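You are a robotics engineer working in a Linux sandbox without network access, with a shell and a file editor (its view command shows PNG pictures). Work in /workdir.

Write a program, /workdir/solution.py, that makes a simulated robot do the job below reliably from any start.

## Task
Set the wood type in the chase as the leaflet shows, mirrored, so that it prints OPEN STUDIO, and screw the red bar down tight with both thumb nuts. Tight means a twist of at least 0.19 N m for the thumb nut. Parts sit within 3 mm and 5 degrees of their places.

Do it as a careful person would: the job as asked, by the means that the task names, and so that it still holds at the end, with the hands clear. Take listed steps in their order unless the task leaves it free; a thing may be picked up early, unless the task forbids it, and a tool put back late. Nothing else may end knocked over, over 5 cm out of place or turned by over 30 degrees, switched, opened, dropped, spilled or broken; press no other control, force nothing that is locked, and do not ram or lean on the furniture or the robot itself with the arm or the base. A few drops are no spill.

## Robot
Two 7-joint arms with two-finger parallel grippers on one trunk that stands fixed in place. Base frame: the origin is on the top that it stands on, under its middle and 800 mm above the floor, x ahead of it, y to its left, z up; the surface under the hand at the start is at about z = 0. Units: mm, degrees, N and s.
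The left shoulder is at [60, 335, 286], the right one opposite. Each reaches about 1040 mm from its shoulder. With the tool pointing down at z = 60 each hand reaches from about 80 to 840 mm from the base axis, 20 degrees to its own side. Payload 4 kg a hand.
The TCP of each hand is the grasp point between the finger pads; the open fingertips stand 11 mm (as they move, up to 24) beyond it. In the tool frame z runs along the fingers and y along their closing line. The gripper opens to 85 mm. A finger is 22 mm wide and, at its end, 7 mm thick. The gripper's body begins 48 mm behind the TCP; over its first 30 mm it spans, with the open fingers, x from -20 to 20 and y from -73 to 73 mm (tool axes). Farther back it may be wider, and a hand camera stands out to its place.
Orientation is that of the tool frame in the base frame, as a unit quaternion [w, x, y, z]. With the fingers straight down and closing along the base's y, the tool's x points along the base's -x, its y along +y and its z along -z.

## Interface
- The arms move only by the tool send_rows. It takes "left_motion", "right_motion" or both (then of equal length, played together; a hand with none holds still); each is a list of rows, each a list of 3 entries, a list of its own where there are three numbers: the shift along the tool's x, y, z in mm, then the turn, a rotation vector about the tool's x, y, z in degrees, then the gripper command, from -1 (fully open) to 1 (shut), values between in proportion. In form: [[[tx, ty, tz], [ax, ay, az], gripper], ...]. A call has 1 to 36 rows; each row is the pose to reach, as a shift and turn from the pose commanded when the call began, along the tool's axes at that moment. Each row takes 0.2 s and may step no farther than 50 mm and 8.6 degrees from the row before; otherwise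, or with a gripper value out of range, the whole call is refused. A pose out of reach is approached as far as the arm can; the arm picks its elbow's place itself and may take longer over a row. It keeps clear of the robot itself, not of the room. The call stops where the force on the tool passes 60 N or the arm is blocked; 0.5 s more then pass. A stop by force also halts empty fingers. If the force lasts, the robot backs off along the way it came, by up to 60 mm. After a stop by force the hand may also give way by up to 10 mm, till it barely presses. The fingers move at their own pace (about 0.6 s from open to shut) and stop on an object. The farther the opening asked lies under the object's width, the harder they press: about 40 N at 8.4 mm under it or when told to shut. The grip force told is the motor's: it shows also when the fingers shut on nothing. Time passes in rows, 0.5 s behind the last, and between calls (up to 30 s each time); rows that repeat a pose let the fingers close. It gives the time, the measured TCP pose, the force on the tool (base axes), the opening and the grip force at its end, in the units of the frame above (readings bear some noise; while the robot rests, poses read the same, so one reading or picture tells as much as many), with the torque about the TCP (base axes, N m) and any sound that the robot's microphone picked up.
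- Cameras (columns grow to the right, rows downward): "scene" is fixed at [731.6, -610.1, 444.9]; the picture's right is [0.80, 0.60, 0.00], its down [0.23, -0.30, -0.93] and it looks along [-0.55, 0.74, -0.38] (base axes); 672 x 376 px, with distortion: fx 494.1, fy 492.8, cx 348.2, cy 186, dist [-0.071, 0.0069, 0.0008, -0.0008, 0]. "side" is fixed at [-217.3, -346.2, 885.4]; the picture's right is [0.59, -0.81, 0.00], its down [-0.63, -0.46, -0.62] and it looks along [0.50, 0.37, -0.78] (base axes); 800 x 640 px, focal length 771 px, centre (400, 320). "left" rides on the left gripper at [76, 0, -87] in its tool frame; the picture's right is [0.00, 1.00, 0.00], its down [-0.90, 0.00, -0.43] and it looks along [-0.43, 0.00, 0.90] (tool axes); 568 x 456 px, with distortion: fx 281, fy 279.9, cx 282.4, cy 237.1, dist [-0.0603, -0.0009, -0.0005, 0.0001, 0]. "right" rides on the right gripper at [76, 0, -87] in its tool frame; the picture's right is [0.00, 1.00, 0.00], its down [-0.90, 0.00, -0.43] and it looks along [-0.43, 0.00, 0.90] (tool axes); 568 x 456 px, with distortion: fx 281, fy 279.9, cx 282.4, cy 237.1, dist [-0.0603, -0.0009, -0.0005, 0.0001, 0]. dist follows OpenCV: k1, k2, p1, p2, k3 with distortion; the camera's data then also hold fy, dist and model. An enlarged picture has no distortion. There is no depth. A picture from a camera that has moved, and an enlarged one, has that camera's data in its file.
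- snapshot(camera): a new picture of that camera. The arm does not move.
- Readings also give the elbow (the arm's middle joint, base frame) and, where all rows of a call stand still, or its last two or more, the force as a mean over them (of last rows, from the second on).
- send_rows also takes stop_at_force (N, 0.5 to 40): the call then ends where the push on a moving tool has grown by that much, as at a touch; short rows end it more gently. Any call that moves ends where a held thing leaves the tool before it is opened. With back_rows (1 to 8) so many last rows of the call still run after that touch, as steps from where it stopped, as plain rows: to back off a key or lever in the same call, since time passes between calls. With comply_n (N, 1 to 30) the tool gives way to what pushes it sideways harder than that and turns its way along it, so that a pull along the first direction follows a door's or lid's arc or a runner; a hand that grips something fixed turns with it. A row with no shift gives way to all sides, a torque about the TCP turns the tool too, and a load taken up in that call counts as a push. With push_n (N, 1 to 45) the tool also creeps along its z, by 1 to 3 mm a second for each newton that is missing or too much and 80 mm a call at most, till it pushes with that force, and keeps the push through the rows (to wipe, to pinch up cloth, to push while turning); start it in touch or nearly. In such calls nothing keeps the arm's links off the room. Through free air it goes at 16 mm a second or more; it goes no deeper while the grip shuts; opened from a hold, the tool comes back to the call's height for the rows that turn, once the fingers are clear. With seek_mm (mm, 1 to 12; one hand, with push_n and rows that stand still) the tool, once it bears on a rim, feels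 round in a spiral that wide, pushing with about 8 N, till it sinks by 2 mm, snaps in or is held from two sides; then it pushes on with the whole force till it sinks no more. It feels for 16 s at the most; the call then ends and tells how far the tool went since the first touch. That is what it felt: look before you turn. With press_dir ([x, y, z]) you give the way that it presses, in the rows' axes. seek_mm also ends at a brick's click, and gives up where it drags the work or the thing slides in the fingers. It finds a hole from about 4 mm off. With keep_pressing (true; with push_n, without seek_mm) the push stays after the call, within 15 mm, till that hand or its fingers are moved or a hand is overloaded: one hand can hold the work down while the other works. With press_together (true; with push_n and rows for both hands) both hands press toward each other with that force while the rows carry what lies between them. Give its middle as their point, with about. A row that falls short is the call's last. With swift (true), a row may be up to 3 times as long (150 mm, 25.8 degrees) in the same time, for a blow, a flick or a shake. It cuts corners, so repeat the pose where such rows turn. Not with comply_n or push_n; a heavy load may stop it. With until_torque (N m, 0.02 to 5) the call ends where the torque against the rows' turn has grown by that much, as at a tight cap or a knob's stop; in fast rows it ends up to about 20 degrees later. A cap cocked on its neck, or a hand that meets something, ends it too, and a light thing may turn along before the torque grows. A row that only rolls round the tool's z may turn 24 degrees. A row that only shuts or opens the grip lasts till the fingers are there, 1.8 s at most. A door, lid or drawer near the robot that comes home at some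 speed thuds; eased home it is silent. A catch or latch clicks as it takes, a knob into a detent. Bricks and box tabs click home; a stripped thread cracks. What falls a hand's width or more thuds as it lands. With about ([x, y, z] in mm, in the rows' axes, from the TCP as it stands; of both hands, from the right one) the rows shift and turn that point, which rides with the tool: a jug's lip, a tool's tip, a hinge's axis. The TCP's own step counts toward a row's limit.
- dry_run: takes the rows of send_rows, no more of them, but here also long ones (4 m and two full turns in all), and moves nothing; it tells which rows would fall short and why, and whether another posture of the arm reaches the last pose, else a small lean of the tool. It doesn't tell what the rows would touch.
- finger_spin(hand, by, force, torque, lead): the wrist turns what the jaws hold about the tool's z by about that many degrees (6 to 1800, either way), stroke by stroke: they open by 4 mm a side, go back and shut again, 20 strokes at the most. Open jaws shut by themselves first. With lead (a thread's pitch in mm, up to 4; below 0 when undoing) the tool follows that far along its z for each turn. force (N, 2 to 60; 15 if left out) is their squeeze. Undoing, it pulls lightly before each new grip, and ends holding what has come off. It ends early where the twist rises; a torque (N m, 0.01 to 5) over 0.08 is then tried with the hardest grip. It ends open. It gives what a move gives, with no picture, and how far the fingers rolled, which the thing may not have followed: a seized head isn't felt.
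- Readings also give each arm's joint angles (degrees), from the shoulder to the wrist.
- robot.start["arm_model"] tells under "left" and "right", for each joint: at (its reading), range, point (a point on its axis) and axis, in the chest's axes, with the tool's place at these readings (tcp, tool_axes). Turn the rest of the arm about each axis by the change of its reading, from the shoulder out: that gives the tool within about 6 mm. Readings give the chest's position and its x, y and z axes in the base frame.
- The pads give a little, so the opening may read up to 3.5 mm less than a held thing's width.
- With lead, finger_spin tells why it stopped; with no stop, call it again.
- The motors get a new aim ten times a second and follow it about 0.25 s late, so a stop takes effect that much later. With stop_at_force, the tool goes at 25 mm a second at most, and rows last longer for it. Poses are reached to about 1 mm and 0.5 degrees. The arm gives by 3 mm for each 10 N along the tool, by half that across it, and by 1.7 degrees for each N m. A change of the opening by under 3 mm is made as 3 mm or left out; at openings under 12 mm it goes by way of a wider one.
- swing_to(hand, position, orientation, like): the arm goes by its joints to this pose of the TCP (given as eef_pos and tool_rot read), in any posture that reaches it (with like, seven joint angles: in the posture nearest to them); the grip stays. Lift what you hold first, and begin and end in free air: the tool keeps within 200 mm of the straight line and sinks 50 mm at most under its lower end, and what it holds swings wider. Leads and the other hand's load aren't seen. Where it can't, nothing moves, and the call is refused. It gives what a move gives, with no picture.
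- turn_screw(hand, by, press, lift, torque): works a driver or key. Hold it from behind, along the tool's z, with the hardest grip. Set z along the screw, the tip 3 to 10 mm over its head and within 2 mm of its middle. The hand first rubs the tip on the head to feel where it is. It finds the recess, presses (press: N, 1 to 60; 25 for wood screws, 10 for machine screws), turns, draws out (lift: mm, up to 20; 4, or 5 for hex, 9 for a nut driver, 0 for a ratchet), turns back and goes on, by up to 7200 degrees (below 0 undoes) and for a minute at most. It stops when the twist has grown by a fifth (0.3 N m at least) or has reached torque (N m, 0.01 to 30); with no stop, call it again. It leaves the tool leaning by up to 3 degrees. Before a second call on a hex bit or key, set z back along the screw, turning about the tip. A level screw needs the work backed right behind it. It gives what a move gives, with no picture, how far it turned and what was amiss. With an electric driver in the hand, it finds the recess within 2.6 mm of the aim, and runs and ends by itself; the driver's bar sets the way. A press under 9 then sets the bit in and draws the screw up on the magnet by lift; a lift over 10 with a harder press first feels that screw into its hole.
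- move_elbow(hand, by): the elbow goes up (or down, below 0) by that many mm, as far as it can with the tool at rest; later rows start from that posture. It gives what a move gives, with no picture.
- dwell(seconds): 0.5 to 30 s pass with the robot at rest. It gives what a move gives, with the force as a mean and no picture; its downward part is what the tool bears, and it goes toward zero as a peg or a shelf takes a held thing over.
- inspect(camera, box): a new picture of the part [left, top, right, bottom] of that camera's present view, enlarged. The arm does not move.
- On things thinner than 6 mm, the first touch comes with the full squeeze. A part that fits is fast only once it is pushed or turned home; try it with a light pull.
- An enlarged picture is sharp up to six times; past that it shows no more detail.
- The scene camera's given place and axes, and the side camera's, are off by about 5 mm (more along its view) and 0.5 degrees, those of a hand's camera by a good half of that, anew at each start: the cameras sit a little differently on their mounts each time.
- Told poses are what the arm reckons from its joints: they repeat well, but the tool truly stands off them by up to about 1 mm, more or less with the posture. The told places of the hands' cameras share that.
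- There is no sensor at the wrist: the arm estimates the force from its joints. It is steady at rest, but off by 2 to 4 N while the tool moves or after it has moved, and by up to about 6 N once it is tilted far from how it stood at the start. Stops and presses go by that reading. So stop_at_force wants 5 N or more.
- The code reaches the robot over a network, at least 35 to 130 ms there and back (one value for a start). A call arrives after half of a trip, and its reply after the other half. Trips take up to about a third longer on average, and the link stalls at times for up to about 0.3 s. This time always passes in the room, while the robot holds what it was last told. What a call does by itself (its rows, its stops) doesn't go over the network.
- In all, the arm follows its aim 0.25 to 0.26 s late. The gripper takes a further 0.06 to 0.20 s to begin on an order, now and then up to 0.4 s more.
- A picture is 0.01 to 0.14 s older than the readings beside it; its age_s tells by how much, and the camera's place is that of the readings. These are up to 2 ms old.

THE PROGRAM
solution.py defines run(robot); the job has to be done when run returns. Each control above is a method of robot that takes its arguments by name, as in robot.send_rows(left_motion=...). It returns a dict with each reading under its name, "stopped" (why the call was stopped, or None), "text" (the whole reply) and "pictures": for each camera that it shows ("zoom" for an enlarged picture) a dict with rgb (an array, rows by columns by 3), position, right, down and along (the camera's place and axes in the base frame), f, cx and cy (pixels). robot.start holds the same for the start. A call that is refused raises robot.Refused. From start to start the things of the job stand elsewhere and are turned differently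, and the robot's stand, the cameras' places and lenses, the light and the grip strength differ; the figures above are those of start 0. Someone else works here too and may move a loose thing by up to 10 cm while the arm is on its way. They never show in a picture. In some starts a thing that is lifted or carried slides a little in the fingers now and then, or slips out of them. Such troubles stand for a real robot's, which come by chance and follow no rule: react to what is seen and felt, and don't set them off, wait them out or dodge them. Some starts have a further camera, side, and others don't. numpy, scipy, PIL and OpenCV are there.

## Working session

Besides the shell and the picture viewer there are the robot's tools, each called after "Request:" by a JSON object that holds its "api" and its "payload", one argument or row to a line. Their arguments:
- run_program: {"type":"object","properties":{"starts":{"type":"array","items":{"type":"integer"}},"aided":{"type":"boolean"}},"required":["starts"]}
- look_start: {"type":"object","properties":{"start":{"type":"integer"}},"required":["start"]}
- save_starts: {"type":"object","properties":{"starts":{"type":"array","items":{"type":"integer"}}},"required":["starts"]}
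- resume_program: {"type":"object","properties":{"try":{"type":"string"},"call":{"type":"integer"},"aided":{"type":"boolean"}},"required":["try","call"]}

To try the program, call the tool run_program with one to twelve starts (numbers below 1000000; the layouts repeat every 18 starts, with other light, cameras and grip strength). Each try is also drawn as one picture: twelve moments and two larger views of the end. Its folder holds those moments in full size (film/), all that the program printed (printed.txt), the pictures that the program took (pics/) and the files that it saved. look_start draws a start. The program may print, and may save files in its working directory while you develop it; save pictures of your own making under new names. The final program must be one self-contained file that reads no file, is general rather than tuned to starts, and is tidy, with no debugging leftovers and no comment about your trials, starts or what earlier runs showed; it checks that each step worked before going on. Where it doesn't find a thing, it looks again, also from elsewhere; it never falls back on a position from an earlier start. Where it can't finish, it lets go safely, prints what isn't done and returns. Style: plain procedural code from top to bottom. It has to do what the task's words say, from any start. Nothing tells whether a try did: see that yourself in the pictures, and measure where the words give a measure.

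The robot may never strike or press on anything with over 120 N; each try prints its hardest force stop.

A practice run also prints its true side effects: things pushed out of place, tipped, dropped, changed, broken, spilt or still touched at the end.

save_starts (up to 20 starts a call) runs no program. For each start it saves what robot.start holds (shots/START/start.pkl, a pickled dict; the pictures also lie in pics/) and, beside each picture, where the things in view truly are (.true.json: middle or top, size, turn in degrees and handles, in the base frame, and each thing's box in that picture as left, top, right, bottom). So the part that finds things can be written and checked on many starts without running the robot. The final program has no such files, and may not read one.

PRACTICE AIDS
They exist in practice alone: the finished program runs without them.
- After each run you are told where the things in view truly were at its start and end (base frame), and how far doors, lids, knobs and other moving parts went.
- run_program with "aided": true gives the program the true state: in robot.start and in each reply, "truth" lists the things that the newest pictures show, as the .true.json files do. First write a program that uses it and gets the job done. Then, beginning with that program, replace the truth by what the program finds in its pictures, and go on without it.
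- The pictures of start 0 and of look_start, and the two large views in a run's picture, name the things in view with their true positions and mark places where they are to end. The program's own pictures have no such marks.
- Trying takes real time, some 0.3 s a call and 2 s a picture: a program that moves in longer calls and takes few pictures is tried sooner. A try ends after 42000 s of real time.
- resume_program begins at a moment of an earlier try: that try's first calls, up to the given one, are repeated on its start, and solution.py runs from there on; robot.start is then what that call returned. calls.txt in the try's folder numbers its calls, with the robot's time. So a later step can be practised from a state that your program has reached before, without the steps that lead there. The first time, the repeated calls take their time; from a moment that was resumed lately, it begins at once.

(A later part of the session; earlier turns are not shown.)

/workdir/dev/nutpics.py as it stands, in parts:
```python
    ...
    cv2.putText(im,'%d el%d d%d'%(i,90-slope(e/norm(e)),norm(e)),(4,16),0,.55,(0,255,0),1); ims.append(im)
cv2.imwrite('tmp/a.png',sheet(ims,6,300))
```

View /workdir/tmp/b.png

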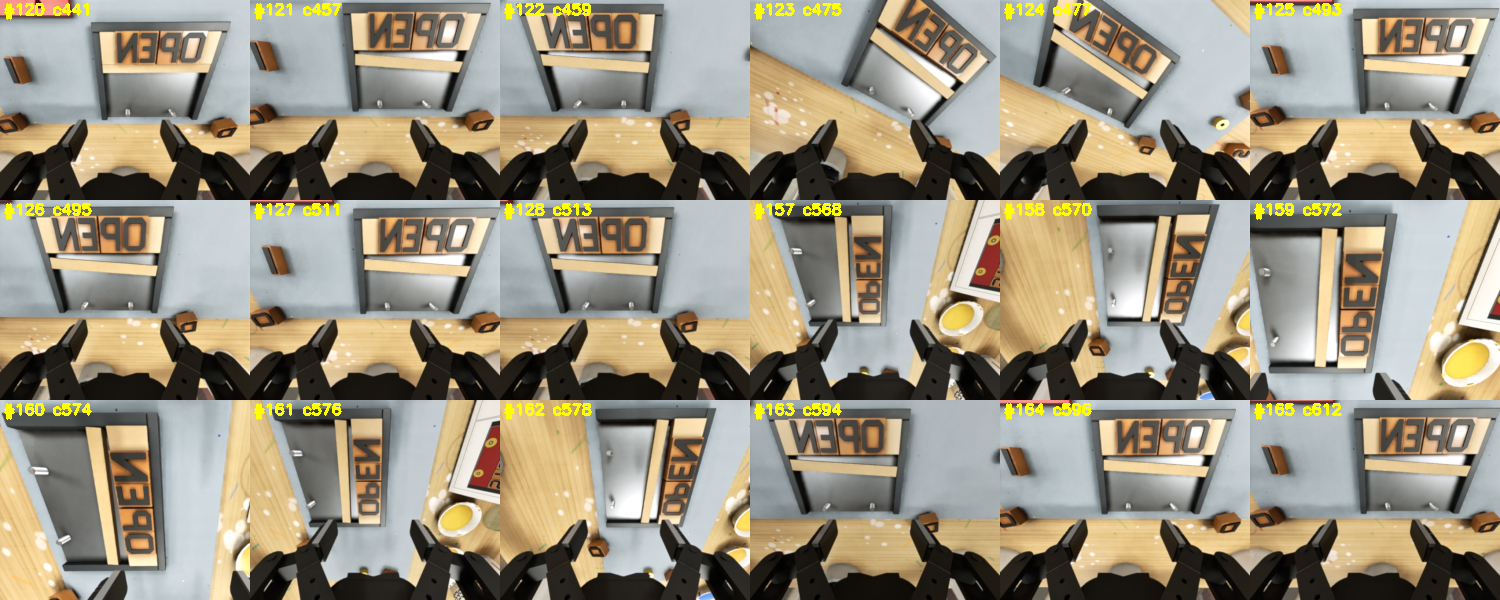

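```bash
cd /workdir && cat src/48_find.py
```

```text
# ---------------------------------------------------------------- finding things

def views_of(job, views, point, radius, count):
    """The sharpest views, each from another place, that show a ball round the point."""
    ranked = []
    for view in views:
        seen_from = camera(job, view)
        local = apply(inverse(seen_from), point)
        if local[2] > 30 and inside(view, pixels(view, local), radius * view["f"] / local[2]):
            coarseness = norm(local) * local[2] / view["f"] / max(seen_from[2, 3] - point[2], 1)
            ranked.append((coarseness, seen_from[:3, 3], view))
    chosen = []
    for _, eye, view in sorted(ranked, key=lambda entry: entry[0]):
        if (len(chosen) < count and all(norm(eye - other) > 10 for other, _ in chosen)
                and not hidden(point[None], eye, view["solids"])[0]):
            chosen.append((eye, view))
    return [view for _, view in chosen]


def agreement(job, views, marks, poses, shifts, grain):
    return pooled([sweep(job, view, marks, np.array(poses), shifts, grain) for view in views])


def best_of(job, views, marks, poses, shifts, grain):
    """The best score of a sweep, and its pose."""
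    scores = agreement(job, views, marks, poses, shifts, grain)
    i, k = np.unravel_index(scores.argmax(), scores.shape)
    return scores[i, k], frame(p=shifts[k]) @ poses[i]


def closeness(job, views, marks, poses, blocks, grain):
    """How closely (0 to 1) the views agree with what they show of a model, at each of some poses near the first."""
    shown = [shown_marks(job, view, marks, poses[0], blocks) for view in views]
    return pooled([sweep(job, view, seen, np.array(poses), np.zeros((1, 3)), grain)[..., 0] if len(seen) > 20
                   else np.zeros((2, len(poses))) for view, seen in zip(views, shown)])


def match(job, views, marks, pose, blocks=()):
    return closeness(job, views, marks, [pose], blocks, 0.45)[0]


def collar_shows(job, view, pose):
    """Whether the upper end of a nut has the ring-shaped edge of its collar."""
    radii = np.arange(6, 11.1, 0.5) if pose[2, 2] > 0 else np.arange(7.5, 10.6, 0.5)
    rings = np.array([np.c_[circle(0, 0, radius), np.full(16, np.copysign(6.3, pose[2, 2]))] for radius in radii])
    places = pixels(view, apply(inverse(camera(job, view)) @ pose, rings))
    tone = cv2.remap(view["tone"], np.float32(places), None, cv2.INTER_LINEAR, borderMode=cv2.BORDER_REPLICATE).mean(2)
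    return np.percentile(np.abs(tone[4:] + tone[:-4] - 2 * tone[2:-2]).max(0), 75) > 0.12


def likeness(job, views, kind, pose, blocks):
    """How closely the views agree with a thing at a pose.

    A nut's two ends differ so little that they get a test. A loose spacer has to show edges in every direction,
    or else any narrow stretch of the table would pass for it.
    """
    marks = MARKS[kind]
    score = match(job, views, marks, pose, blocks)
    if kind == "spacer" and not over_chase(job, pose):
        subsets = [marks[(marks[:, 15] > 0) | (np.abs(marks[:, 3:6] @ axis) < 0.5)] for axis in (X, Y, Z)]
        return min(score, *(match(job, views, subset, pose, blocks) + 0.1 for subset in subsets))
    if kind == "nut" and abs(pose[2, 2]) > 0.6:
        return score - 0.2 * ((np.mean([collar_shows(job, view, pose) for view in views]) >= 0.5) == (pose[2, 2] > 0))
    return score


def refit(job, views, marks, pose, blocks, stiffness):
    """A model's pose fitted anew, where it and the blocks round it may seem to have shifted by a few millimetres."""
    moves = [frame(p=offset) for offset in sorted(grid(5, 1), key=norm)]
    best = moves[closeness(job, views, marks, np.array(moves) @ pose, blocks, 0.7).argmax()]
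    blocks = [(best @ T, *box) for T, *box in blocks]
    return refine(job, views, marks, best @ pose, blocks, stiffness, (1.5, 1.2, 0.8, 0.6))


def lying(kind, face, place, yaws, supports):
    """The poses of a thing that lies level at a place with a given side up."""
    lowest = (MARKS[kind][:, :3] @ face[2]).min()
    return [frame(turn(Z, yaw) @ face, (*place[:2], support - lowest)) for yaw in yaws for support in supports]


def spots(job, views, kind, face, cells):
    """The poses in the cells (64 mm squares) where something like this thing may lie, the likeliest first.

    A long thing is swept for in coarse steps, so its spots are ranked again in finer ones.
    """
    radius, marks, found = norm(SIZES[kind][:2]) / 2, MARKS[kind][:110], []
    step = 4 if radius < 50 else 8
    yaws = np.arange(0, 360 if kind == "chase" else 180, 60 * step / radius)
    shifts = grid(32 + step, step)
    for cell in cells:
        seeing = views_of(job, views, cell + 15 * Z, 40 + 0.3 * radius, 4)
        if not seeing:
            continue
        poses = lying(kind, face, cell, yaws, cell[2:])
        scores = agreement(job, seeing, marks, poses, shifts, step / 2)
        square = scores.max(0).reshape(int(len(shifts) ** 0.5), -1)
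        peaks = np.pad((square == cv2.dilate(square, np.ones((5, 5))))[1:-1, 1:-1], 1)
        for k in np.flatnonzero(peaks):
            found.append((scores[:, k].max(), frame(p=shifts[k]) @ poses[scores[:, k].argmax()], seeing))
    found.sort(key=lambda entry: -entry[0])
    if radius > 50:
        finer = [(turn(Z, yaw), z * Z) for yaw in np.arange(-4, 5, 2) for z in (-4.5, 4.5)]
        marks, shifts = MARKS[kind][:250], grid(8, 2)
        found = [best_of(job, seeing, marks, [frame(R @ T[:3, :3], T[:3, 3] + up) for R, up in finer], shifts, 1.2)
                 for _, T, seeing in found[:100]]
    return [entry[1] for entry in sorted(found, key=lambda entry: -entry[0])]


def roughly(job, views, options, guess):
    """The level poses about the guess that suit the options (a kind and the side that is up), the best first."""
    sectors, shifts = [np.arange(a, a + 90, 10) for a in range(0, 360, 90)], grid(12, 3)
    if SIZES[options[0][0]][0] > 100:
        yaw = np.degrees(np.arctan2(guess[1, 0], guess[0, 0]))
        sectors, shifts = [yaw + a + np.arange(-8, 9, 2) for a in (0, 180)], grid(18, 3)
    found = []
    for kind, face in options:
        support = guess[2, 3] + (MARKS[kind][:, :3] @ face[2]).min()
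        for yaws in [[0]] if kind == "nut" and abs(face[2, 2]) > 0.5 else sectors:
            poses = lying(kind, face, guess[:2, 3], yaws, np.maximum(support + np.array([-4.5, 4.5]), 0))
            found.append((*best_of(job, views[:3], MARKS[kind][:200], poses, shifts, 1.5), kind))
    return [(kind, pose) for _, pose, kind in sorted(found, key=lambda entry: -entry[0])]


def identify(job, views, options, guess, blocks=(), leaning=False):
    """Fits of the options to what lies about at the guess, each as a score, a kind and a pose, the best first."""
    radius = norm(SIZES[options[0][0]][:2]) / 2
    views = views_of(job, views, guess[:3, 3], min(radius, 40), 5)
    found = []
    for kind, rough in roughly(job, views, options, guess)[:6] if views else []:
        marks = MARKS[kind]
        for tilts in [grid(0, 1)] + leaning * [grid(52, 13) if kind == "nut" else grid(30, 15)]:
            pose, free = rough, len(tilts) > 1
            for leans, yaw, grain in ((tilts, 10, 1.5), (grid(5 * free, 5), 4, 0.9)):
                poses = [frame(turn(lean + k * yaw * Z, min(25 / radius, 1)) @ pose[:3, :3], pose[:3, 3])
                         for lean in leans for k in (-1, 0, 1)]
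                pose = best_of(job, views[:4], marks[:200], poses, grid(4 * grain, 2 * grain, np.eye(3)), grain)[1]
            pose = refine(job, views, marks, pose, blocks, FREE if free else FLAT, (2, 1.5, 1, 0.8))
            found.append((likeness(job, views, kind, pose, blocks) - 0.01 * free, kind, pose))
    return sorted(found, key=lambda entry: -entry[0])
```

```bash
cd /workdir && python3 - <<'E'
import glob,cv2,numpy as np
fs=sorted(glob.glob('runs/036_start94/pics/*_zoom.png'),key=lambda f:int(f.split('/')[-1].split('_')[0]))
print(cv2.imread(fs[120]).shape)
ims=[]
for k in (117,118,119,120,121,122):
    im=cv2.imread(fs[k]); h,w=im.shape[:2]; im=cv2.resize(im[:int(h*.7)],(750,int(750*h*.7/w))); cv2.putText(im,str(k),(3,20),0,.7,(0,255,255),2); ims.append(im)
cv2.imwrite('tmp/a.png',np.vstack([np.hstack(ims[i:i+2]) for i in (0,2,4)]))
E
sed -n 405,460p runs/036_start94/calls.txt | tr '\n' ';'; cat src/20_arm.py
```

```text
(453, 568, 3)
405 614.8 s inspect;406 616.3 s send_rows;407 617.8 s send_rows;408 618.8 s send_rows;409 619.8 s send_rows;410 620.7 s send_rows;411 621.7 s send_rows;412 624.6 s send_rows;413 626.2 s send_rows;414 627.4 s send_rows;415 628.9 s send_rows;416 630.5 s send_rows;417 630.6 s inspect;418 632.2 s send_rows;419 632.2 s inspect;420 635.9 s send_rows;421 636.8 s send_rows;422 637.8 s send_rows;423 638.8 s send_rows;424 639.7 s send_rows;425 642.9 s send_rows;426 643.9 s send_rows;427 644.8 s send_rows;428 645.8 s send_rows;429 646.7 s send_rows;430 648.5 s send_rows;431 654.5 s send_rows;432 656.4 s send_rows;433 658.0 s send_rows;434 659.4 s send_rows;435 659.5 s inspect;436 661.0 s send_rows;437 661.1 s inspect;438 672.1 s send_rows;439 672.2 s inspect;440 673.8 s send_rows;441 673.9 s inspect;442 684.8 s send_rows;443 685.7 s send_rows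;444 686.7 s send_rows;445 687.6 s send_rows;446 688.6 s send_rows;447 691.6 s send_rows;448 692.5 s send_rows;449 693.5 s send_rows;450 694.4 s send_rows;451 695.4 s send_rows;452 697.0 s send_rows;453 698.5 s send_rows;454 702.7 s send_rows;455 704.1 s send_rows;456 705.5 s send_rows;457 705.5 s inspect;458 707.1 s send_rows;459 707.2 s inspect;460 716.8 s send_rows;# ---------------------------------------------------------------- arm model

def chain(job, hand, angles):
    """The tool's pose and each joint's place and axis at these joint angles."""
    model = job["robot"].start["arm_model"][hand]
    T = frame(np.array(job["reading"]["chest axes"]).T, job["reading"]["chest position"])
    places, axes = [], []
    for angle, at, point, axis in zip(angles, model["at"], model["point"], model["axis"]):
        places.append(T[:3, :3] @ point + T[:3, 3])
        axes.append(T[:3, :3] @ axis)
        R = turn(axis, angle - at)
        T = T @ frame(R, point - R @ point)
    return T @ frame(np.array(model["tool_axes"]).T, model["tcp"]), np.array(places), np.array(axes)


def track(job, hand, angles, goal, rounds=3):
    """The joint angles that reach a near pose with the least motion, as the arm's controller does; or None."""
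    angles = np.array(angles, float)
    for _ in range(rounds):
        T, places, axes = chain(job, hand, angles)
        error = np.r_[(goal[:3, 3] - T[:3, 3]) / 300, cv2.Rodrigues(goal[:3, :3] @ T[:3, :3].T)[0][:, 0]]
        J = np.r_[np.cross(axes, T[:3, 3] - places).T / 300, axes.T]
        angles += np.degrees(J.T @ np.linalg.solve(J @ J.T + 1e-4 * np.eye(6), error))
    return angles if norm(error) < 0.03 else None


def comfortable(angles, spare=0):
    """Whether the elbow is up and all joints are clear of their ends."""
    return (angles is not None and (np.abs(angles) <= JOINT_LIMITS - spare * np.array([1, 0, 1, 0.1, 1, 0.5, 1])).all()
            and angles[1] > -12 and angles[3] > 14 + spare / 2)


def posture(job, hand, goal):
    """The joint angles that reach a pose with the elbow on top, or None."""
    upright, places, axes = chain(job, hand, np.zeros(7))
    upper, fore, wrist = np.diff([places[1, 2], places[3, 2], places[5, 2], upright[2, 3]])
    reach = apply(goal, (0, 0, -wrist)) - places[1]
    span = norm(reach)
    if not upper - fore < span < upper + fore:
        return None
    azimuth = np.degrees(np.arctan2(reach[1], reach[0]))
    lean = slope(reach / span) - np.degrees(np.arccos((upper ** 2 + span ** 2 - fore ** 2) / (2 * upper * span)))
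    bend = np.degrees(np.arccos((span ** 2 - upper ** 2 - fore ** 2) / (2 * upper * fore)))
    rest = (turn(Z, azimuth) @ turn(Y, lean + bend)).T @ goal[:3, :3] @ upright[:3, :3].T
    swivel = (np.degrees(np.arctan2(rest[1, 2], rest[0, 2])) + 90) % 180 - 90
    rest = turn(Z, -swivel) @ rest
    angles = np.array([azimuth, lean, 0, bend, swivel, np.degrees(np.arctan2(rest[0, 2], rest[2, 2])),
                       np.degrees(np.arctan2(rest[1, 0], rest[1, 1]))])
    angles[::2] *= np.sign(axes[::2, 2])
    angles = track(job, hand, angles, goal, 4)
    return angles if comfortable(angles, 12) else None


def tool_pose(job, hand):
    w, x, y, z = job["reading"][hand + "_tool_rot"]
    return frame(Rotation.from_quat([x, y, z, w]).as_matrix(), job["reading"][hand + "_eef_pos"])


def joint_angles(job, hand):
    return np.array(job["reading"][hand + "_joint angles"])


def finger_gap(job, hand):
    return job["reading"][hand + "_finger_gap"]


def finger_tip(opening):
    """How far the fingertips stand beyond the TCP: they swing on links 57.5 mm long."""
    return np.sqrt(57.5 ** 2 - (opening / 2 - 5.7) ** 2) - 33


def hand_boxes(opening):
    """The hand as boxes (low and high corner) in the tool frame. The two pads come first."""
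    tip, y = finger_tip(opening), opening / 2
    finger = [((-11, y, tip - 38), (11, y + 7.5, tip)), ((-7.5, y, tip - 38), (7.5, y + 13.5, tip - 6)),
              ((-14, y - 4, tip - 60), (14, y + 31, tip - 38))]
    boxes = []
    for low, high in finger:
        boxes += [(low, high), ((low[0], -high[1], low[2]), (high[0], -low[1], high[2]))]
    boxes += [((-20, -62 - y / 4, -96), (20, 62 + y / 4, -46)), ((-47, -42, -150), (38, 42, -82)),
              ((38, -24, -125), (98, 24, -82)), ((35, -46, -170), (79, 46, -136)), ((-44, -44, -350), (44, 44, -150))]
    return np.array(boxes, float)
```

View /workdir/tmp/a.png

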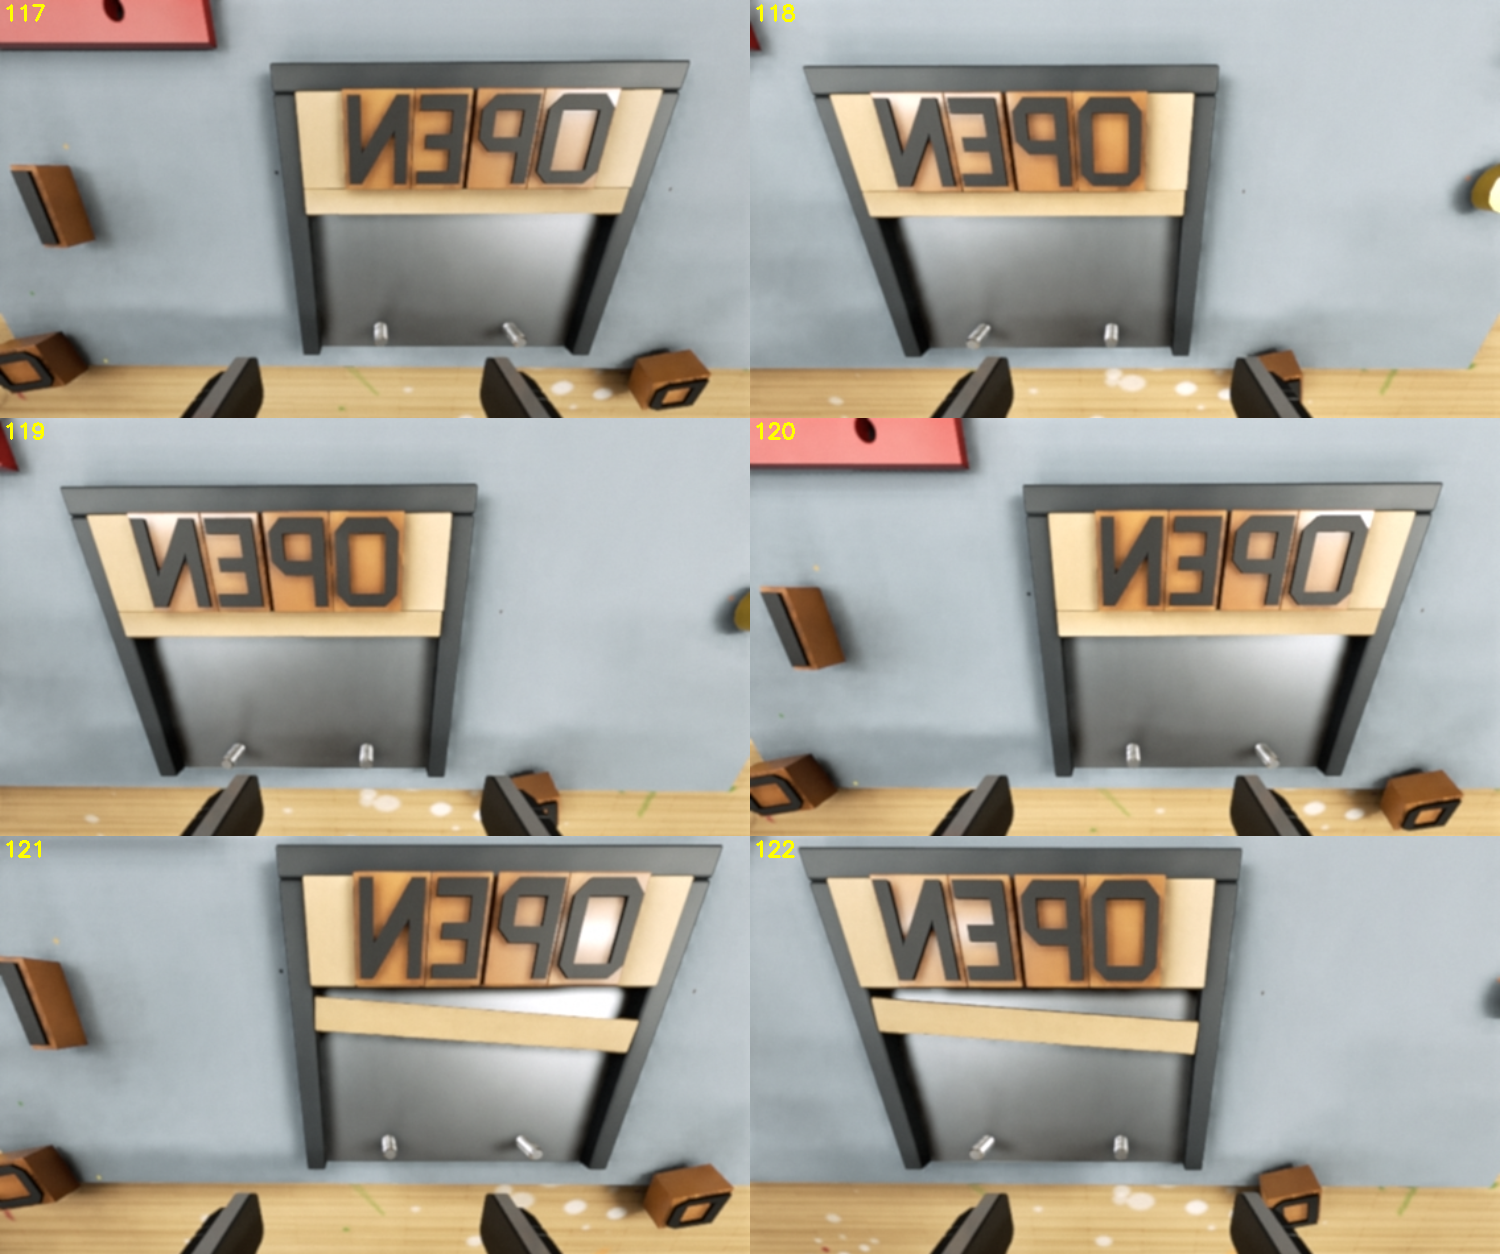

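Request:
{"api": "save_starts", "payload": {
  "starts": [78,94]
}}

```text
shots/78: start.pkl, pics/000_scene.true.json, pics/000_right.true.json, pics/000_left.true.json, pics/000_side.true.json
shots/94: start.pkl, pics/000_scene.true.json, pics/000_right.true.json, pics/000_left.true.json, pics/000_side.true.json
```

```bash
cd /workdir; cat src/40_vision.py src/45_search.py
```

```text
# ---------------------------------------------------------------- matching models to pictures

def camera(job, view):
    """The pose of a view's camera, with its mount's error taken out."""
    return view["told"] @ job["mounts"][view["hand"]]


def pixels(view, points):
    """Where points, given in the camera's frame, lie in a picture."""
    return points[..., :2] / np.maximum(points[..., 2:], 1) * view["f"] + view["middle"]


def inside(view, places, border):
    return ((places > border) & (places < np.array(view["tone"].shape[1::-1]) - 1 - border)).all(-1)


def hidden(points, eye, blocks):
    """Which points lie behind or in one of the blocks (a pose and a box's corners), seen from the eye."""
    behind = np.zeros(len(points), bool)
    for T, low, high in blocks:
        start = apply(inverse(T), eye)
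        ray = apply(inverse(T), points) - start + 1e-9
        a, b = (low - start) / ray, (high - start) / ray
        enter, leave = np.minimum(a, b).max(1), np.maximum(a, b).min(1)
        behind |= (enter < leave) & (enter < 1) & (leave > 0)
    return behind


def facing(marks, eyes):
    """For eyes given in the model's frame: which marks show, and whether both of their faces do."""
    count = sum(eyes @ marks[:, k:k + 3].T > (marks[:, :3] * marks[:, k:k + 3]).sum(1) for k in (6, 9))
    return (count >= marks[:, 13]) & (count <= marks[:, 14]), count == 2


def shown_marks(job, view, marks, pose, blocks):
    """The marks of a thing that a view shows. A mark on a rounded edge moves to where that edge is seen."""
    seen_from = camera(job, view)
    eye = apply(inverse(pose), seen_from[:3, 3])
    shows, both = facing(marks, eye)
    marks, both = marks[shows], both[shows]
    out = marks[:, 6:9] + marks[:, 9:12]
    grazing = np.cross(eye - marks[:, :3], marks[:, 3:6])
    grazing *= (np.sign((grazing * out).sum(1)) / norm(grazing, axis=1))[:, None]
    marks[:, :3] += marks[:, 12:13] * (np.where(both[:, None], out * 0.707, grazing) - out)
    points = apply(pose, marks[:, :3])
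    keep = inside(view, pixels(view, apply(inverse(seen_from), points)), 4)
    return marks[keep & ~hidden(points, seen_from[:3, 3], [*view["solids"], *blocks])]


def edge_planes(view, marks, M, reach):
    """Finds the picture's edge near each edge mark; M takes the marks into the camera's frame.

    Gives the marks' places and the normals of the planes through the camera and those edges.
    """
    marks = marks[marks[:, 15] == 0]
    if not len(marks):
        return np.zeros((2, 0, 3))
    points = apply(M, marks[:, :3])
    places = pixels(view, points)
    along = pixels(view, apply(M, marks[:, :3] + marks[:, 3:6])) - places
    along /= norm(along, axis=1)[:, None]
    across = along[:, ::-1] * (1, -1)
    span = np.maximum(reach * view["f"] / points[:, 2:], 1.5)
    steps = np.arange(-int(span.max()) - 3, int(span.max()) + 4)
    samples = places[:, None] + steps[:, None] * across[:, None]
    profile = sum(cv2.remap(view["tone"], np.float32(samples + k * along[:, None]), None, cv2.INTER_LINEAR,
                            borderMode=cv2.BORDER_REPLICATE) for k in (-2, 0, 2)) / 3
    change, steps = norm(profile[:, 2:] - profile[:, :-2], axis=2), steps[2:-2]
    before, here, after = change[:, :-2], change[:, 1:-1], change[:, 2:]
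    merit = (here > np.maximum(before, 0.04)) & (here >= after) & (np.abs(steps) <= span + 0.5)
    merit = merit * np.sqrt(here) * np.exp(-(steps / span) ** 2)
    best = np.arange(len(marks)), merit.argmax(1)
    offset = steps[best[1]] + (before - after)[best] / np.minimum(2 * (before - 2 * here + after)[best], -1e-6)
    rays = np.c_[places + offset[:, None] * across - view["middle"], np.full(len(marks), view["f"])]
    normals = np.cross(rays, np.c_[along, np.zeros(len(marks))])
    return np.array([marks[:, :3], normals / norm(normals, axis=1)[:, None]])[:, merit[best] > 0]


def refine(job, views, marks, pose, blocks=(), stiffness=FREE, reaches=(3, 2, 1.2, 0.8), axes=np.eye(3)):
    """A model's pose, fitted to the edges in the views. The stiffness holds its shifts and turns along the axes."""
    shown = [shown_marks(job, view, marks, pose, blocks) for view in views]
    pivot = frame(axes, apply(pose, marks[:, :3].mean(0)))
    cameras = [inverse(pivot) @ camera(job, view) for view in views]
    placed, moved, stiffness = inverse(pivot) @ pose, np.zeros(6), np.square(stiffness)
    for reach in reaches:
        J, misses = [], []
        for view, seen, C in zip(views, shown, cameras):
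            points, normals = edge_planes(view, seen, inverse(C) @ placed, reach)
            points, normals = apply(placed, points), normals @ C[:3, :3].T
            J.append(np.c_[normals, np.radians(np.cross(points, normals))])
            misses.append(((points - C[:3, 3]) * normals).sum(1))
        J, misses, step = np.vstack(J), np.concatenate(misses), np.zeros(6)
        for width in reach / np.array([2, 3, 4, 4, 4, 4]):
            weighted = J.T / (1 + ((misses + J @ step) / width) ** 2) ** 2
            step = -np.linalg.solve(weighted @ J + np.diag(stiffness), weighted @ misses + stiffness * moved)
        placed, moved = twist(step) @ placed, moved + step
    return pivot @ placed


def camera_pose(picture):
    axes = np.array([picture["right"], picture["down"], picture["along"]]).T
    return frame(Rotation.from_matrix(axes).as_matrix(), picture["position"])


def make_view(picture, hand, tool, opening):
    return {"tone": np.log(cv2.GaussianBlur(np.float32(picture["rgb"]), (0, 0), 0.7) + 40), "hand": hand,
            "told": camera_pose(picture), "f": picture["f"], "middle": np.array([picture["cx"], picture["cy"]]) - 0.5,
            "solids": [(tool, low - 1, high + 1) for low, high in hand_boxes(opening)[:7]]}


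def read_maps(tone):
    """How much each pixel looks like an edge in each of eight directions, and like each colour."""
    dx, dy = (cv2.Sobel(tone, -1, *order, scale=1 / 4) for order in ((1, 0), (0, 1)))
    xx, xy, yy = (np.einsum("ijk,ijk->ij", a, b) for a, b in ((dx, dx), (dx, dy), (dy, dy)))
    near = np.ones((3, 3), np.uint8)
    strongest = cv2.dilate(xx + yy, near) + 0.06 ** 2
    maps = [cv2.dilate(np.square((xx * s * s - 2 * xy * s * c + yy * c * c) / strongest), near)
            for c, s in np.float32([(np.cos(a), np.sin(a)) for a in np.arange(8) * np.pi / 8])]
    return np.array(maps + colour_maps(tone))


def ramp(value, zero, one):
    return np.clip((value - zero) / (one - zero), 0, 1)


def colour_maps(tone):
    """How much each pixel looks like ink, type wood, pale wood, brass, red paint and a letter's lit shoulder."""
    red, green, blue = cv2.split(tone)
    u, v = red - green, green - blue
    brass, paint = ramp(v - u, 0.22, 0.33), ramp(u - v, 0.12, 0.25)
    wood = ramp(u + v, 0.08, 0.2) * ramp(u - 0.62 * v, -0.01, 0.035) * (1 - paint)
    pale = ramp(u + v, 0.02, 0.12) * ramp(u - 0.62 * v, 0.06, 0.02) * (1 - brass)
    return [ramp(red, 5, 4.75) * ramp(u + v, 0.32, 0.18), wood, pale, brass, paint, np.maximum(wood, 0.7 * pale)]


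def foreshortening(marks, eyes):
    """How large (0 to 1) each mark looks from each eye: the piece of a face that it lies on, or else its edge."""
    rays = eyes[:, None] - marks[:, :3]
    along, square = (np.abs(np.einsum("nki,ki->nk", rays, marks[:, k:k + 3])) / norm(rays, axis=2) for k in (3, 6))
    return np.where((marks[:, 6:9] == marks[:, 9:12]).all(1), square, np.sqrt(1.0001 - along ** 2))


def sweep(job, view, marks, poses, shifts, grain):
    """How well (0 to 1) a view's edges and its colours agree with a model at each pose moved by each shift.

    The picture is read at grain mm a pixel; the marks may miss by about as much.
    """
    to_camera = inverse(camera(job, view))
    M = to_camera @ poses
    centre = M[:, :3, 3].mean(0)
    scale = min(centre[2] / view["f"] / grain, 1.5)
    places = pixels(view, marks[:, :3] @ M[:, :3, :3].swapaxes(1, 2) + M[:, None, :3, 3])
    moves = pixels(view, centre + shifts @ to_camera[:3, :3].T) - pixels(view, centre)
    corner = np.floor(places.min((0, 1)) + moves.min(0) - 3 / scale)
    size = np.ceil(places.max((0, 1)) + moves.max(0) + 3 / scale - corner).astype(int)
    window = cv2.getRectSubPix(view["tone"], size, corner + (size - 1) / 2)
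    method = cv2.INTER_AREA if scale < 1 else cv2.INTER_CUBIC
    maps = read_maps(cv2.resize(window, None, fx=scale, fy=scale, interpolation=method))
    along = pixels(view, (marks[:, :3] + marks[:, 3:6]) @ M[:, :3, :3].swapaxes(1, 2) + M[:, None, :3, 3]) - places
    edge = marks[:, 15] == 0
    layer = np.where(edge, np.round(np.arctan2(along[..., 1], along[..., 0]) * 8 / np.pi) % 8, marks[:, 15])
    first = (np.floor((places - corner + 0.5) * scale) @ (1, maps.shape[2]) + layer * maps[0].size).astype(np.int32)
    steps = (np.round(moves * scale) @ (1, maps.shape[2])).astype(np.int32)
    eyes = -np.einsum("nji,nj->ni", M[:, :3, :3], M[:, :3, 3])
    shows = facing(marks, eyes)[0]
    sorts = (shows * foreshortening(marks, eyes))[:, None] * np.array([edge, ~edge])
    weights = np.float32(sorts / np.maximum(sorts.sum(2, keepdims=True), 1))
    return np.stack([weight[:, seen] @ maps.take(start[seen, None] + steps)
                     for weight, seen, start in zip(weights, shows, first)], 1)


def pooled(sweeps):
    """One score from the sweeps of several views. The worst are left out, for glare and for what stands in the way."""
    edges, colours = np.sort(sweeps, axis=0).swapaxes(0, 1)
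    return 0.6 * edges[len(edges) // 3:].mean(0) + 0.4 * colours[(len(edges) * 2) // 3:].mean(0)


def grid(reach, step, axes=(X, Y)):
    """Shifts along the axes, a step apart and up to the reach."""
    count = round(reach / step)
    return np.array(list(product(range(-count, count + 1), repeat=len(axes)))) * step @ np.array(axes)
```

```bash
cd /workdir && cat src/50_survey.py dev/debug.py dev/mkresume.py; sed -n 1,80p src/00_head.py
```

```text
# ---------------------------------------------------------------- looking

def photograph(job, hand, box):
    """A view of a part of the hand camera's picture."""
    picture = job["robot"].inspect(camera=hand, box=[int(side) for side in box])["pictures"]["zoom"]
    view = make_view(picture, hand, tool_pose(job, hand), finger_gap(job, hand))
    for arm in HANDS:
        shoulder = chain(job, arm, joint_angles(job, arm))[1][1]
        view["solids"].append((frame(p=shoulder), -np.r_[42, 42, shoulder[2]], np.full(3, 42)))
    return view


def close_up(job, hand, point, radius):
    """A view of a ball round a point."""
    lens = job["robot"].start["pictures"][hand]
    local = apply(inverse(tool_pose(job, hand) @ job["lenses"][hand] @ job["mounts"][hand]), point)
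    slant = local[:2] / local[2]
    middle = lens["f"] * slant * (1 - 0.06 * min(slant @ slant, 1.5)) + (lens["cx"], lens["cy"])
    half = np.clip(radius * lens["f"] * norm(local) / local[2] ** 2, 45, 228) * np.array([284 / 228, 1])
    middle = np.clip(middle, half, np.array([568, 456]) - half)
    return photograph(job, hand, [*middle - half, *middle + half])


def station_views(job, hand):
    """The whole picture and three sharper parts of it."""
    boxes = [(0, 0, 568, 456)] + [(left, 45, left + 258, 252) for left in (20, 155, 290)]
    return [photograph(job, hand, box) for box in boxes]


def survey(job, offset=(0, 0), place=(0, 0), reach=np.inf):
    """Views of the work place, from a zigzag of stations for each hand: those abreast of a place, within a reach."""
    views = []
    for hand in HANDS[::-1]:
        for x, y in np.array([(380, 476), (450, 356), (330, 236), (400, 116), (250, -4), (380, -124)]) + offset:
            if abs(y * SIDE[hand] - place[1]) < reach:
                use(job, hand)
                views += station_views(job, hand) if go(job, hand, side_pose(hand, x, y), OPEN) else []
    return views


def by_hand(views):
    return [[view for view in views if view["hand"] == hand] for hand in HANDS]


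def work_cells():
    return np.array(list(product(range(24, 540, 64), range(-560, 600, 64), [BOARD / 2])))


def find_chase(job, groups, guesses=(), least=0.65):
    """The chase's pose, from the group of views that shows it best, about the guesses or else anywhere; or None."""
    found = []
    for views in groups:
        for guess in guesses or spots(job, views, "chase", FACES[0], work_cells() * (1, 1, 2))[:4]:
            found += identify(job, views, [("chase", FACES[0])], guess)
    score, _, pose = max(found, key=lambda entry: entry[0], default=(0, None, None))
    return frame(turn(Z, heading(pose)), (*pose[:2, 3], FLOOR)) if score > least else None


def find_landmarks(job, groups, guesses=()):
    """Some letters that stand level and are well seen in a group of views, about the guesses or else anywhere."""
    landmarks = []
    for views in groups:
        for guess in guesses or spots(job, views, "U", FACES[0], work_cells())[:8]:
            seeing = views_of(job, views, guess[:3, 3], 25, 2)
            for score, kind, pose in identify(job, seeing, list(product(WIDTHS, FACES[:1])), guess)[:1]:
                under = ground(job, pose[:3, 3] + grid(25, 25))
                new = all(apart(pose, other)[0] > 25 for _, other in landmarks)
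                if score > 0.68 and kind != "I" and np.ptp(under) == 0 and new:
                    landmarks.append((kind, lying(kind, FACES[0], pose[:2, 3], [heading(pose)], under[:1])[0]))
    return landmarks


def circle_round(job, hand, landmarks):
    """Close views of a landmark, with the tool turned and leaning in different ways."""
    use(job, hand)
    balls, views = obstacles(job, hand), []
    for _, pose in sorted(landmarks, key=lambda entry: norm(entry[1][:2, 3] - (340, 80 * SIDE[hand]))):
        stands = [frame(turn(Z, yaw * SIDE[hand]) @ turn(X, lean) @ DOWN, pose[:3, 3]) @ shift(z=-110)
                  for yaw, lean in ((0, 0), (90, 20), (90, -20), (180, 0), (270, 0))]
        for T in stands:
            if within_reach(job, hand, balls, T, OPEN, 20) and go(job, hand, T):
                views.append(close_up(job, hand, pose[:3, 3], 70))
        if len(views) >= 4:
            break
    return views


def sights_of(job, views, landmarks):
    """Where the views show the landmarks: a landmark's number, the view, and its top in the camera's frame."""
    sights = []
    for number, (kind, pose) in enumerate(landmarks):
        marks = MARKS[kind]
        for view in views_of(job, views, pose[:3, 3], 28, 30):
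            poses = [frame(p=depth * view["told"][:3, 2]) @ pose @ frame(turn(Z, yaw))
                     for depth in (-7, 0, 7) for yaw in (-2, 0, 2)]
            seen = best_of(job, [view], marks[:300], poses, grid(14, 1), 0.8)[1]
            seen = refine(job, [view], marks, seen, stiffness=(0.05, 0.05, 0.2, 100, 100, 0.05), reaches=(1.2, 1, 0.8))
            if match(job, [view], marks, seen) > 0.7:
                sights.append((number, view, apply(inverse(camera(job, view)) @ seen, 10 * Z)))
    return sights


def calibrate(job, hand, views, landmarks):
    """Fits the error of a camera's mount to where its views show the landmarks. Tells whether they agree."""
    sights = sights_of(job, [view for view in views if view["hand"] == hand], landmarks)
    places = np.array([apply(pose, 10 * Z) for _, pose in landmarks]).reshape(-1, 3)
    doubt = np.r_[4, 4, 8, 0.4, 0.4, 0.4, (20, 20, 1) * len(places)]

    def misses(x):
        points = places + x[6:].reshape(-1, 3)
        rays = [np.cross(apply(inverse(view["told"] @ twist(x)), points[number]), seen / norm(seen))
                / (0.3 + 0.2 * seen[2] / view["f"]) for number, view, seen in sights]
        return np.r_[np.ravel(rays), x / doubt]

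    fit = least_squares(misses, np.zeros(len(doubt)), loss="soft_l1", x_scale=doubt)
    job["mounts"][hand] = twist(fit.x)
    note("calibrate", hand, len(sights), fit.x[:6], np.median(np.abs(fit.fun)))
    return len(sights) >= 8 and sum(seen[2] < 300 for *_, seen in sights) >= 3 and np.median(np.abs(fit.fun)) < 1


def find_leaflet(job):
    """Takes the points on the leaflet, which leans back behind the board, out of the room's.

    They are set into its plane and continued down to the table, as parts may lie at its very foot.
    """
    points = apply(inverse(job["board"]), job["room"])
    feet = points[:, 0] - LEAFLET_LEAN * points[:, 2]
    behind = (feet > BOARD_BOX[1, 0]) & (points[:, 2] > 25)
    if behind.sum() < 300:
        return
    usual = np.bincount((feet[behind] / 4).astype(int)).argmax() * 4 + 2
    foot = least_squares(lambda fit: (np.polyval(fit, points[:, 1]) - feet)[behind], (0, usual),
                         loss="arctan", f_scale=5).x
    off = feet - np.polyval(foot, points[:, 1])
    flat = [len(near) > 50 and np.median(np.abs(off[near])) < 6 for near in KDTree(points).query_ball_point(points, 40)]
    on = flat & (np.abs(off) < 20)
    on &= np.abs(points[:, 1] - np.median(points[np.abs(off) < 6, 1])) < 250
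    plane = points[on] - np.outer(off[on], X)
    plane = np.vstack([plane - down * np.array([LEAFLET_LEAN, 0, 1]) for down in range(0, 65, 5)])
    plane = plane[np.unique(np.round(plane[:, 1:] / 5), axis=0, return_index=True)[1]]
    job["room"], job["leaflet"] = job["room"][~on], apply(job["board"], plane[plane[:, 2] > -FLOOR])



# ---- dev only
import pickle as _pickle
np.set_printoptions(precision=2, suppress=True, linewidth=250, legacy="1.25")
_META, _JOB = [], {}
_LOG = open("log.txt", "w")
def note(*a): print("[%.0f #%d]" % (_JOB["job"]["reading"]["time"], len(_META)) if _JOB else "", *[round(float(x), 2) if isinstance(x, (float, np.floating)) else x for x in a], flush=True, file=_LOG)
def show(T): return np.r_[T[:3, 3], turn_vector(T[:3, :3])]
_photograph = photograph
def photograph(job, hand, box):
    _JOB["job"] = job
    v = _photograph(job, hand, box)
    _META.append(dict(hand=hand, tool=tool_pose(job, hand), opening=finger_gap(job, hand), tag="wide" if box[2] - box[0] > 567 else "tile" if box[1] == 45 and box[3] == 252 else "close", q={h: joint_angles(job, h) for h in HANDS},
                      parts=[dict(p) for p in job["parts"]], chase=job["chase"], board=job["board"], mounts=dict(job["mounts"]), room=job["room"].astype(np.float32) if len(_META) % 10 == 0 else None, leaflet=job["leaflet"].astype(np.float32) if len(_META) % 10 == 0 else None, held=job["held"] and dict(job["held"])))
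    _pickle.dump(_META, open("meta.pkl", "wb"))
    return v
_send = send
def send(job, hand, poses, opening=None, **options):
    _JOB["job"] = job
    ok = _send(job, hand, poses, opening, **options)
    r = job["reading"]; extra = [l[:160] for l in r["text"].splitlines() if not l.startswith(("left_", "right_", "time", "chest", "right joints", "left joints", "stopped"))]
    if not ok or extra: note("  send", hand, (r["stopped"] or "")[:75], extra, "F", r[hand + "_force"], "off %.1f %.1f" % apart(tool_pose(job, hand), poses[-1]))
    return ok
_route = route
def route(job, hand, goal):
    r = _route(job, hand, goal)
    if r is None: note("  no route", hand, show(tool_pose(job, hand)), show(goal), joint_angles(job, hand))
    return r
"""mkresume.py run idx [python to edit job]: builds solution.py that goes on from the state at picture idx"""
exec(open('/workdir/dev/lib.py').read())
import base64,zlib,os
run,idx=sys.argv[1],int(sys.argv[2]); job,_=at(run,[idx]); st=job['robot'].start
m=_META[run][0][0]; p={k:np.array(v) if isinstance(v,list) else v for k,v in json.load(open(_META[run][1][0][:-3]+'json')).items()}
own=pickle.load(open('/workdir/shots/%s/start.pkl'%run.split('start')[1],'rb'))
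start={'arm_model':own['arm_model'],'pictures':{h:{k:v for k,v in own['pictures'][h].items() if k!='rgb'} for h in HANDS}}
j0=dict(reading=own); lenses={h:inverse(tool_pose(j0,h))@camera_pose(own['pictures'][h]) for h in HANDS}
for slot in job['slots']: slot['done']=slot['kind']!='nut' and any(sits(job,p,slot) for p in job['parts'])
S={k:job[k] for k in('slots','parts','chase','board','room','leaflet','mounts','clues')}; S.update(lenses=lenses,start=start)
open('tmp/res_state.py','w').write('''
import base64 as _b, zlib as _z
_S = _pickle.loads(_z.decompress(_b.b64decode(%r)))
class _Proxy:
    def __init__(self, robot): self._r, self.start = robot, _S["start"]
    def __getattr__(self, name): return getattr(self._r, name)
def run(robot):
    job = {**_S, "robot": _Proxy(robot), "reading": robot.dwell(seconds=0.5), "held": None, "false": [], "failed": []}
    job["opening"] = {h: min(finger_gap(job, h), 85) for h in HANDS}
    _JOB["job"] = job
%s
    note("result", fill_slots(job))
'''%(base64.b64encode(zlib.compress(pickle.dumps(S))),'\n'.join('    '+l for l in (sys.argv[3] if len(sys.argv)>3 else '').splitlines())))
os.system('./build.sh tmp/res_state.py')
"""Sets OPEN STUDIO in wood type, mirrored, in the chase and screws the red bar down. Units: mm, degrees, N."""
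from itertools import product

import cv2
import numpy as np
from numpy.linalg import norm
from scipy.optimize import least_squares
from scipy.spatial import KDTree
from scipy.spatial.transform import Rotation

X, Y, Z = np.eye(3)

# The robot.
HANDS = ("right", "left")
SIDE = {"right": -1, "left": 1}
DOWN = np.diag([-1.0, 1.0, -1.0])
JOINT_LIMITS = np.array([160, 110, 75, 144, 130, 112, 165])
MAST = (((0, 0, 0), (0, 0, 50), 54), ((-100, -24, 92), (68, 24, 92), 16), ((-10, 0, 100), (-10, 0, 900), 35))
OPEN, SHUT = 85, 0
HOVER, LIFT = 55, 45

# The things. A part's frame is at its middle, with y toward a letter's top. The chase's frame is at the middle of its
# floor, with x toward the head wall.
WIDTHS = {"O": 34, "P": 30, "E": 26, "N": 33, "S": 29, "T": 28, "U": 31, "D": 32, "I": 13}
SIZES = {letter: (width, 42, 23) for letter, width in WIDTHS.items()}
SIZES.update(spacer=(22, 42, 16), strip=(169, 13, 16), bar=(169, 46, 9), nut=(26, 26, 13), chase=(161, 194, 12))
FACED = [*WIDTHS, "nut"]
RELIEF, COLLAR, WALL, BOARD, FLOOR, HEAD, INNER = 3, 3, 12, 9, 12, 68.5, 85
LEAFLET_LEAN = 0.577
STUDS = np.array([(-64.6, -44, 21.7), (-64.6, 44, 21.7)])
BOARD_BOX = np.array([(-100, -310, -FLOOR), (160, 310, BOARD - FLOOR)])
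CHASE_BOXES = np.array([((HEAD, -97, -3), (80.5, 97, WALL)), ((-80.5, -97, -3), (HEAD, -INNER, WALL)),
                        ((-80.5, INNER, -3), (HEAD, 97, WALL)),
                        *((top - (4, 4, top[2]), top + (4, 4, 0)) for top in STUDS)])

# The forme: its lines from the robot's right to its left, the twist that the nuts get (N m) and their thread's pitch.
LINES = (["spacer", *"OPEN", "spacer"], [*"STUDIO"])
TIGHT, PITCH = 0.28, 1.25

# How far a grip may lean, and lie off a part's middle.
TILTS = (0, 12, -12, 24, -24, 35, -35, 45, -45, 55, -55)
ASIDES = (0, 3.5, -3.5, 7, -7)

# How the stations of a survey are shifted, to look again from elsewhere.
OFFSETS = ((0, 0), (30, -50), (-40, 40))

# A picture is read into maps: eight for the directions of edges, then one for each colour.
INK, WOOD, PALE, BRASS, RED, SHOULDER = range(8, 14)

# The strip is so plain that other things pass for it, unless it has to match better by this much. In the same way,
# the type that is set passes for any letter that might lie on it.
DOUBT = {"strip": 0.08}
FORME_DOUBT = 0.07

# How firmly a fit holds a pose's shifts and turns.
FREE = (0.05,) * 6
FLAT = (0.05, 0.05, 0.05, 100, 100, 0.05)
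LEVEL = (0.05, 0.05, 100, 100, 100, 0.05)

# The turns that bring each side of a box up, its face first.
FACES = [Rotation.from_euler("xy", angles, degrees=True).as_matrix()
         for angles in ((0, 0), (0, 90), (0, -90), (90, 0), (-90, 0), (180, 0))]
```

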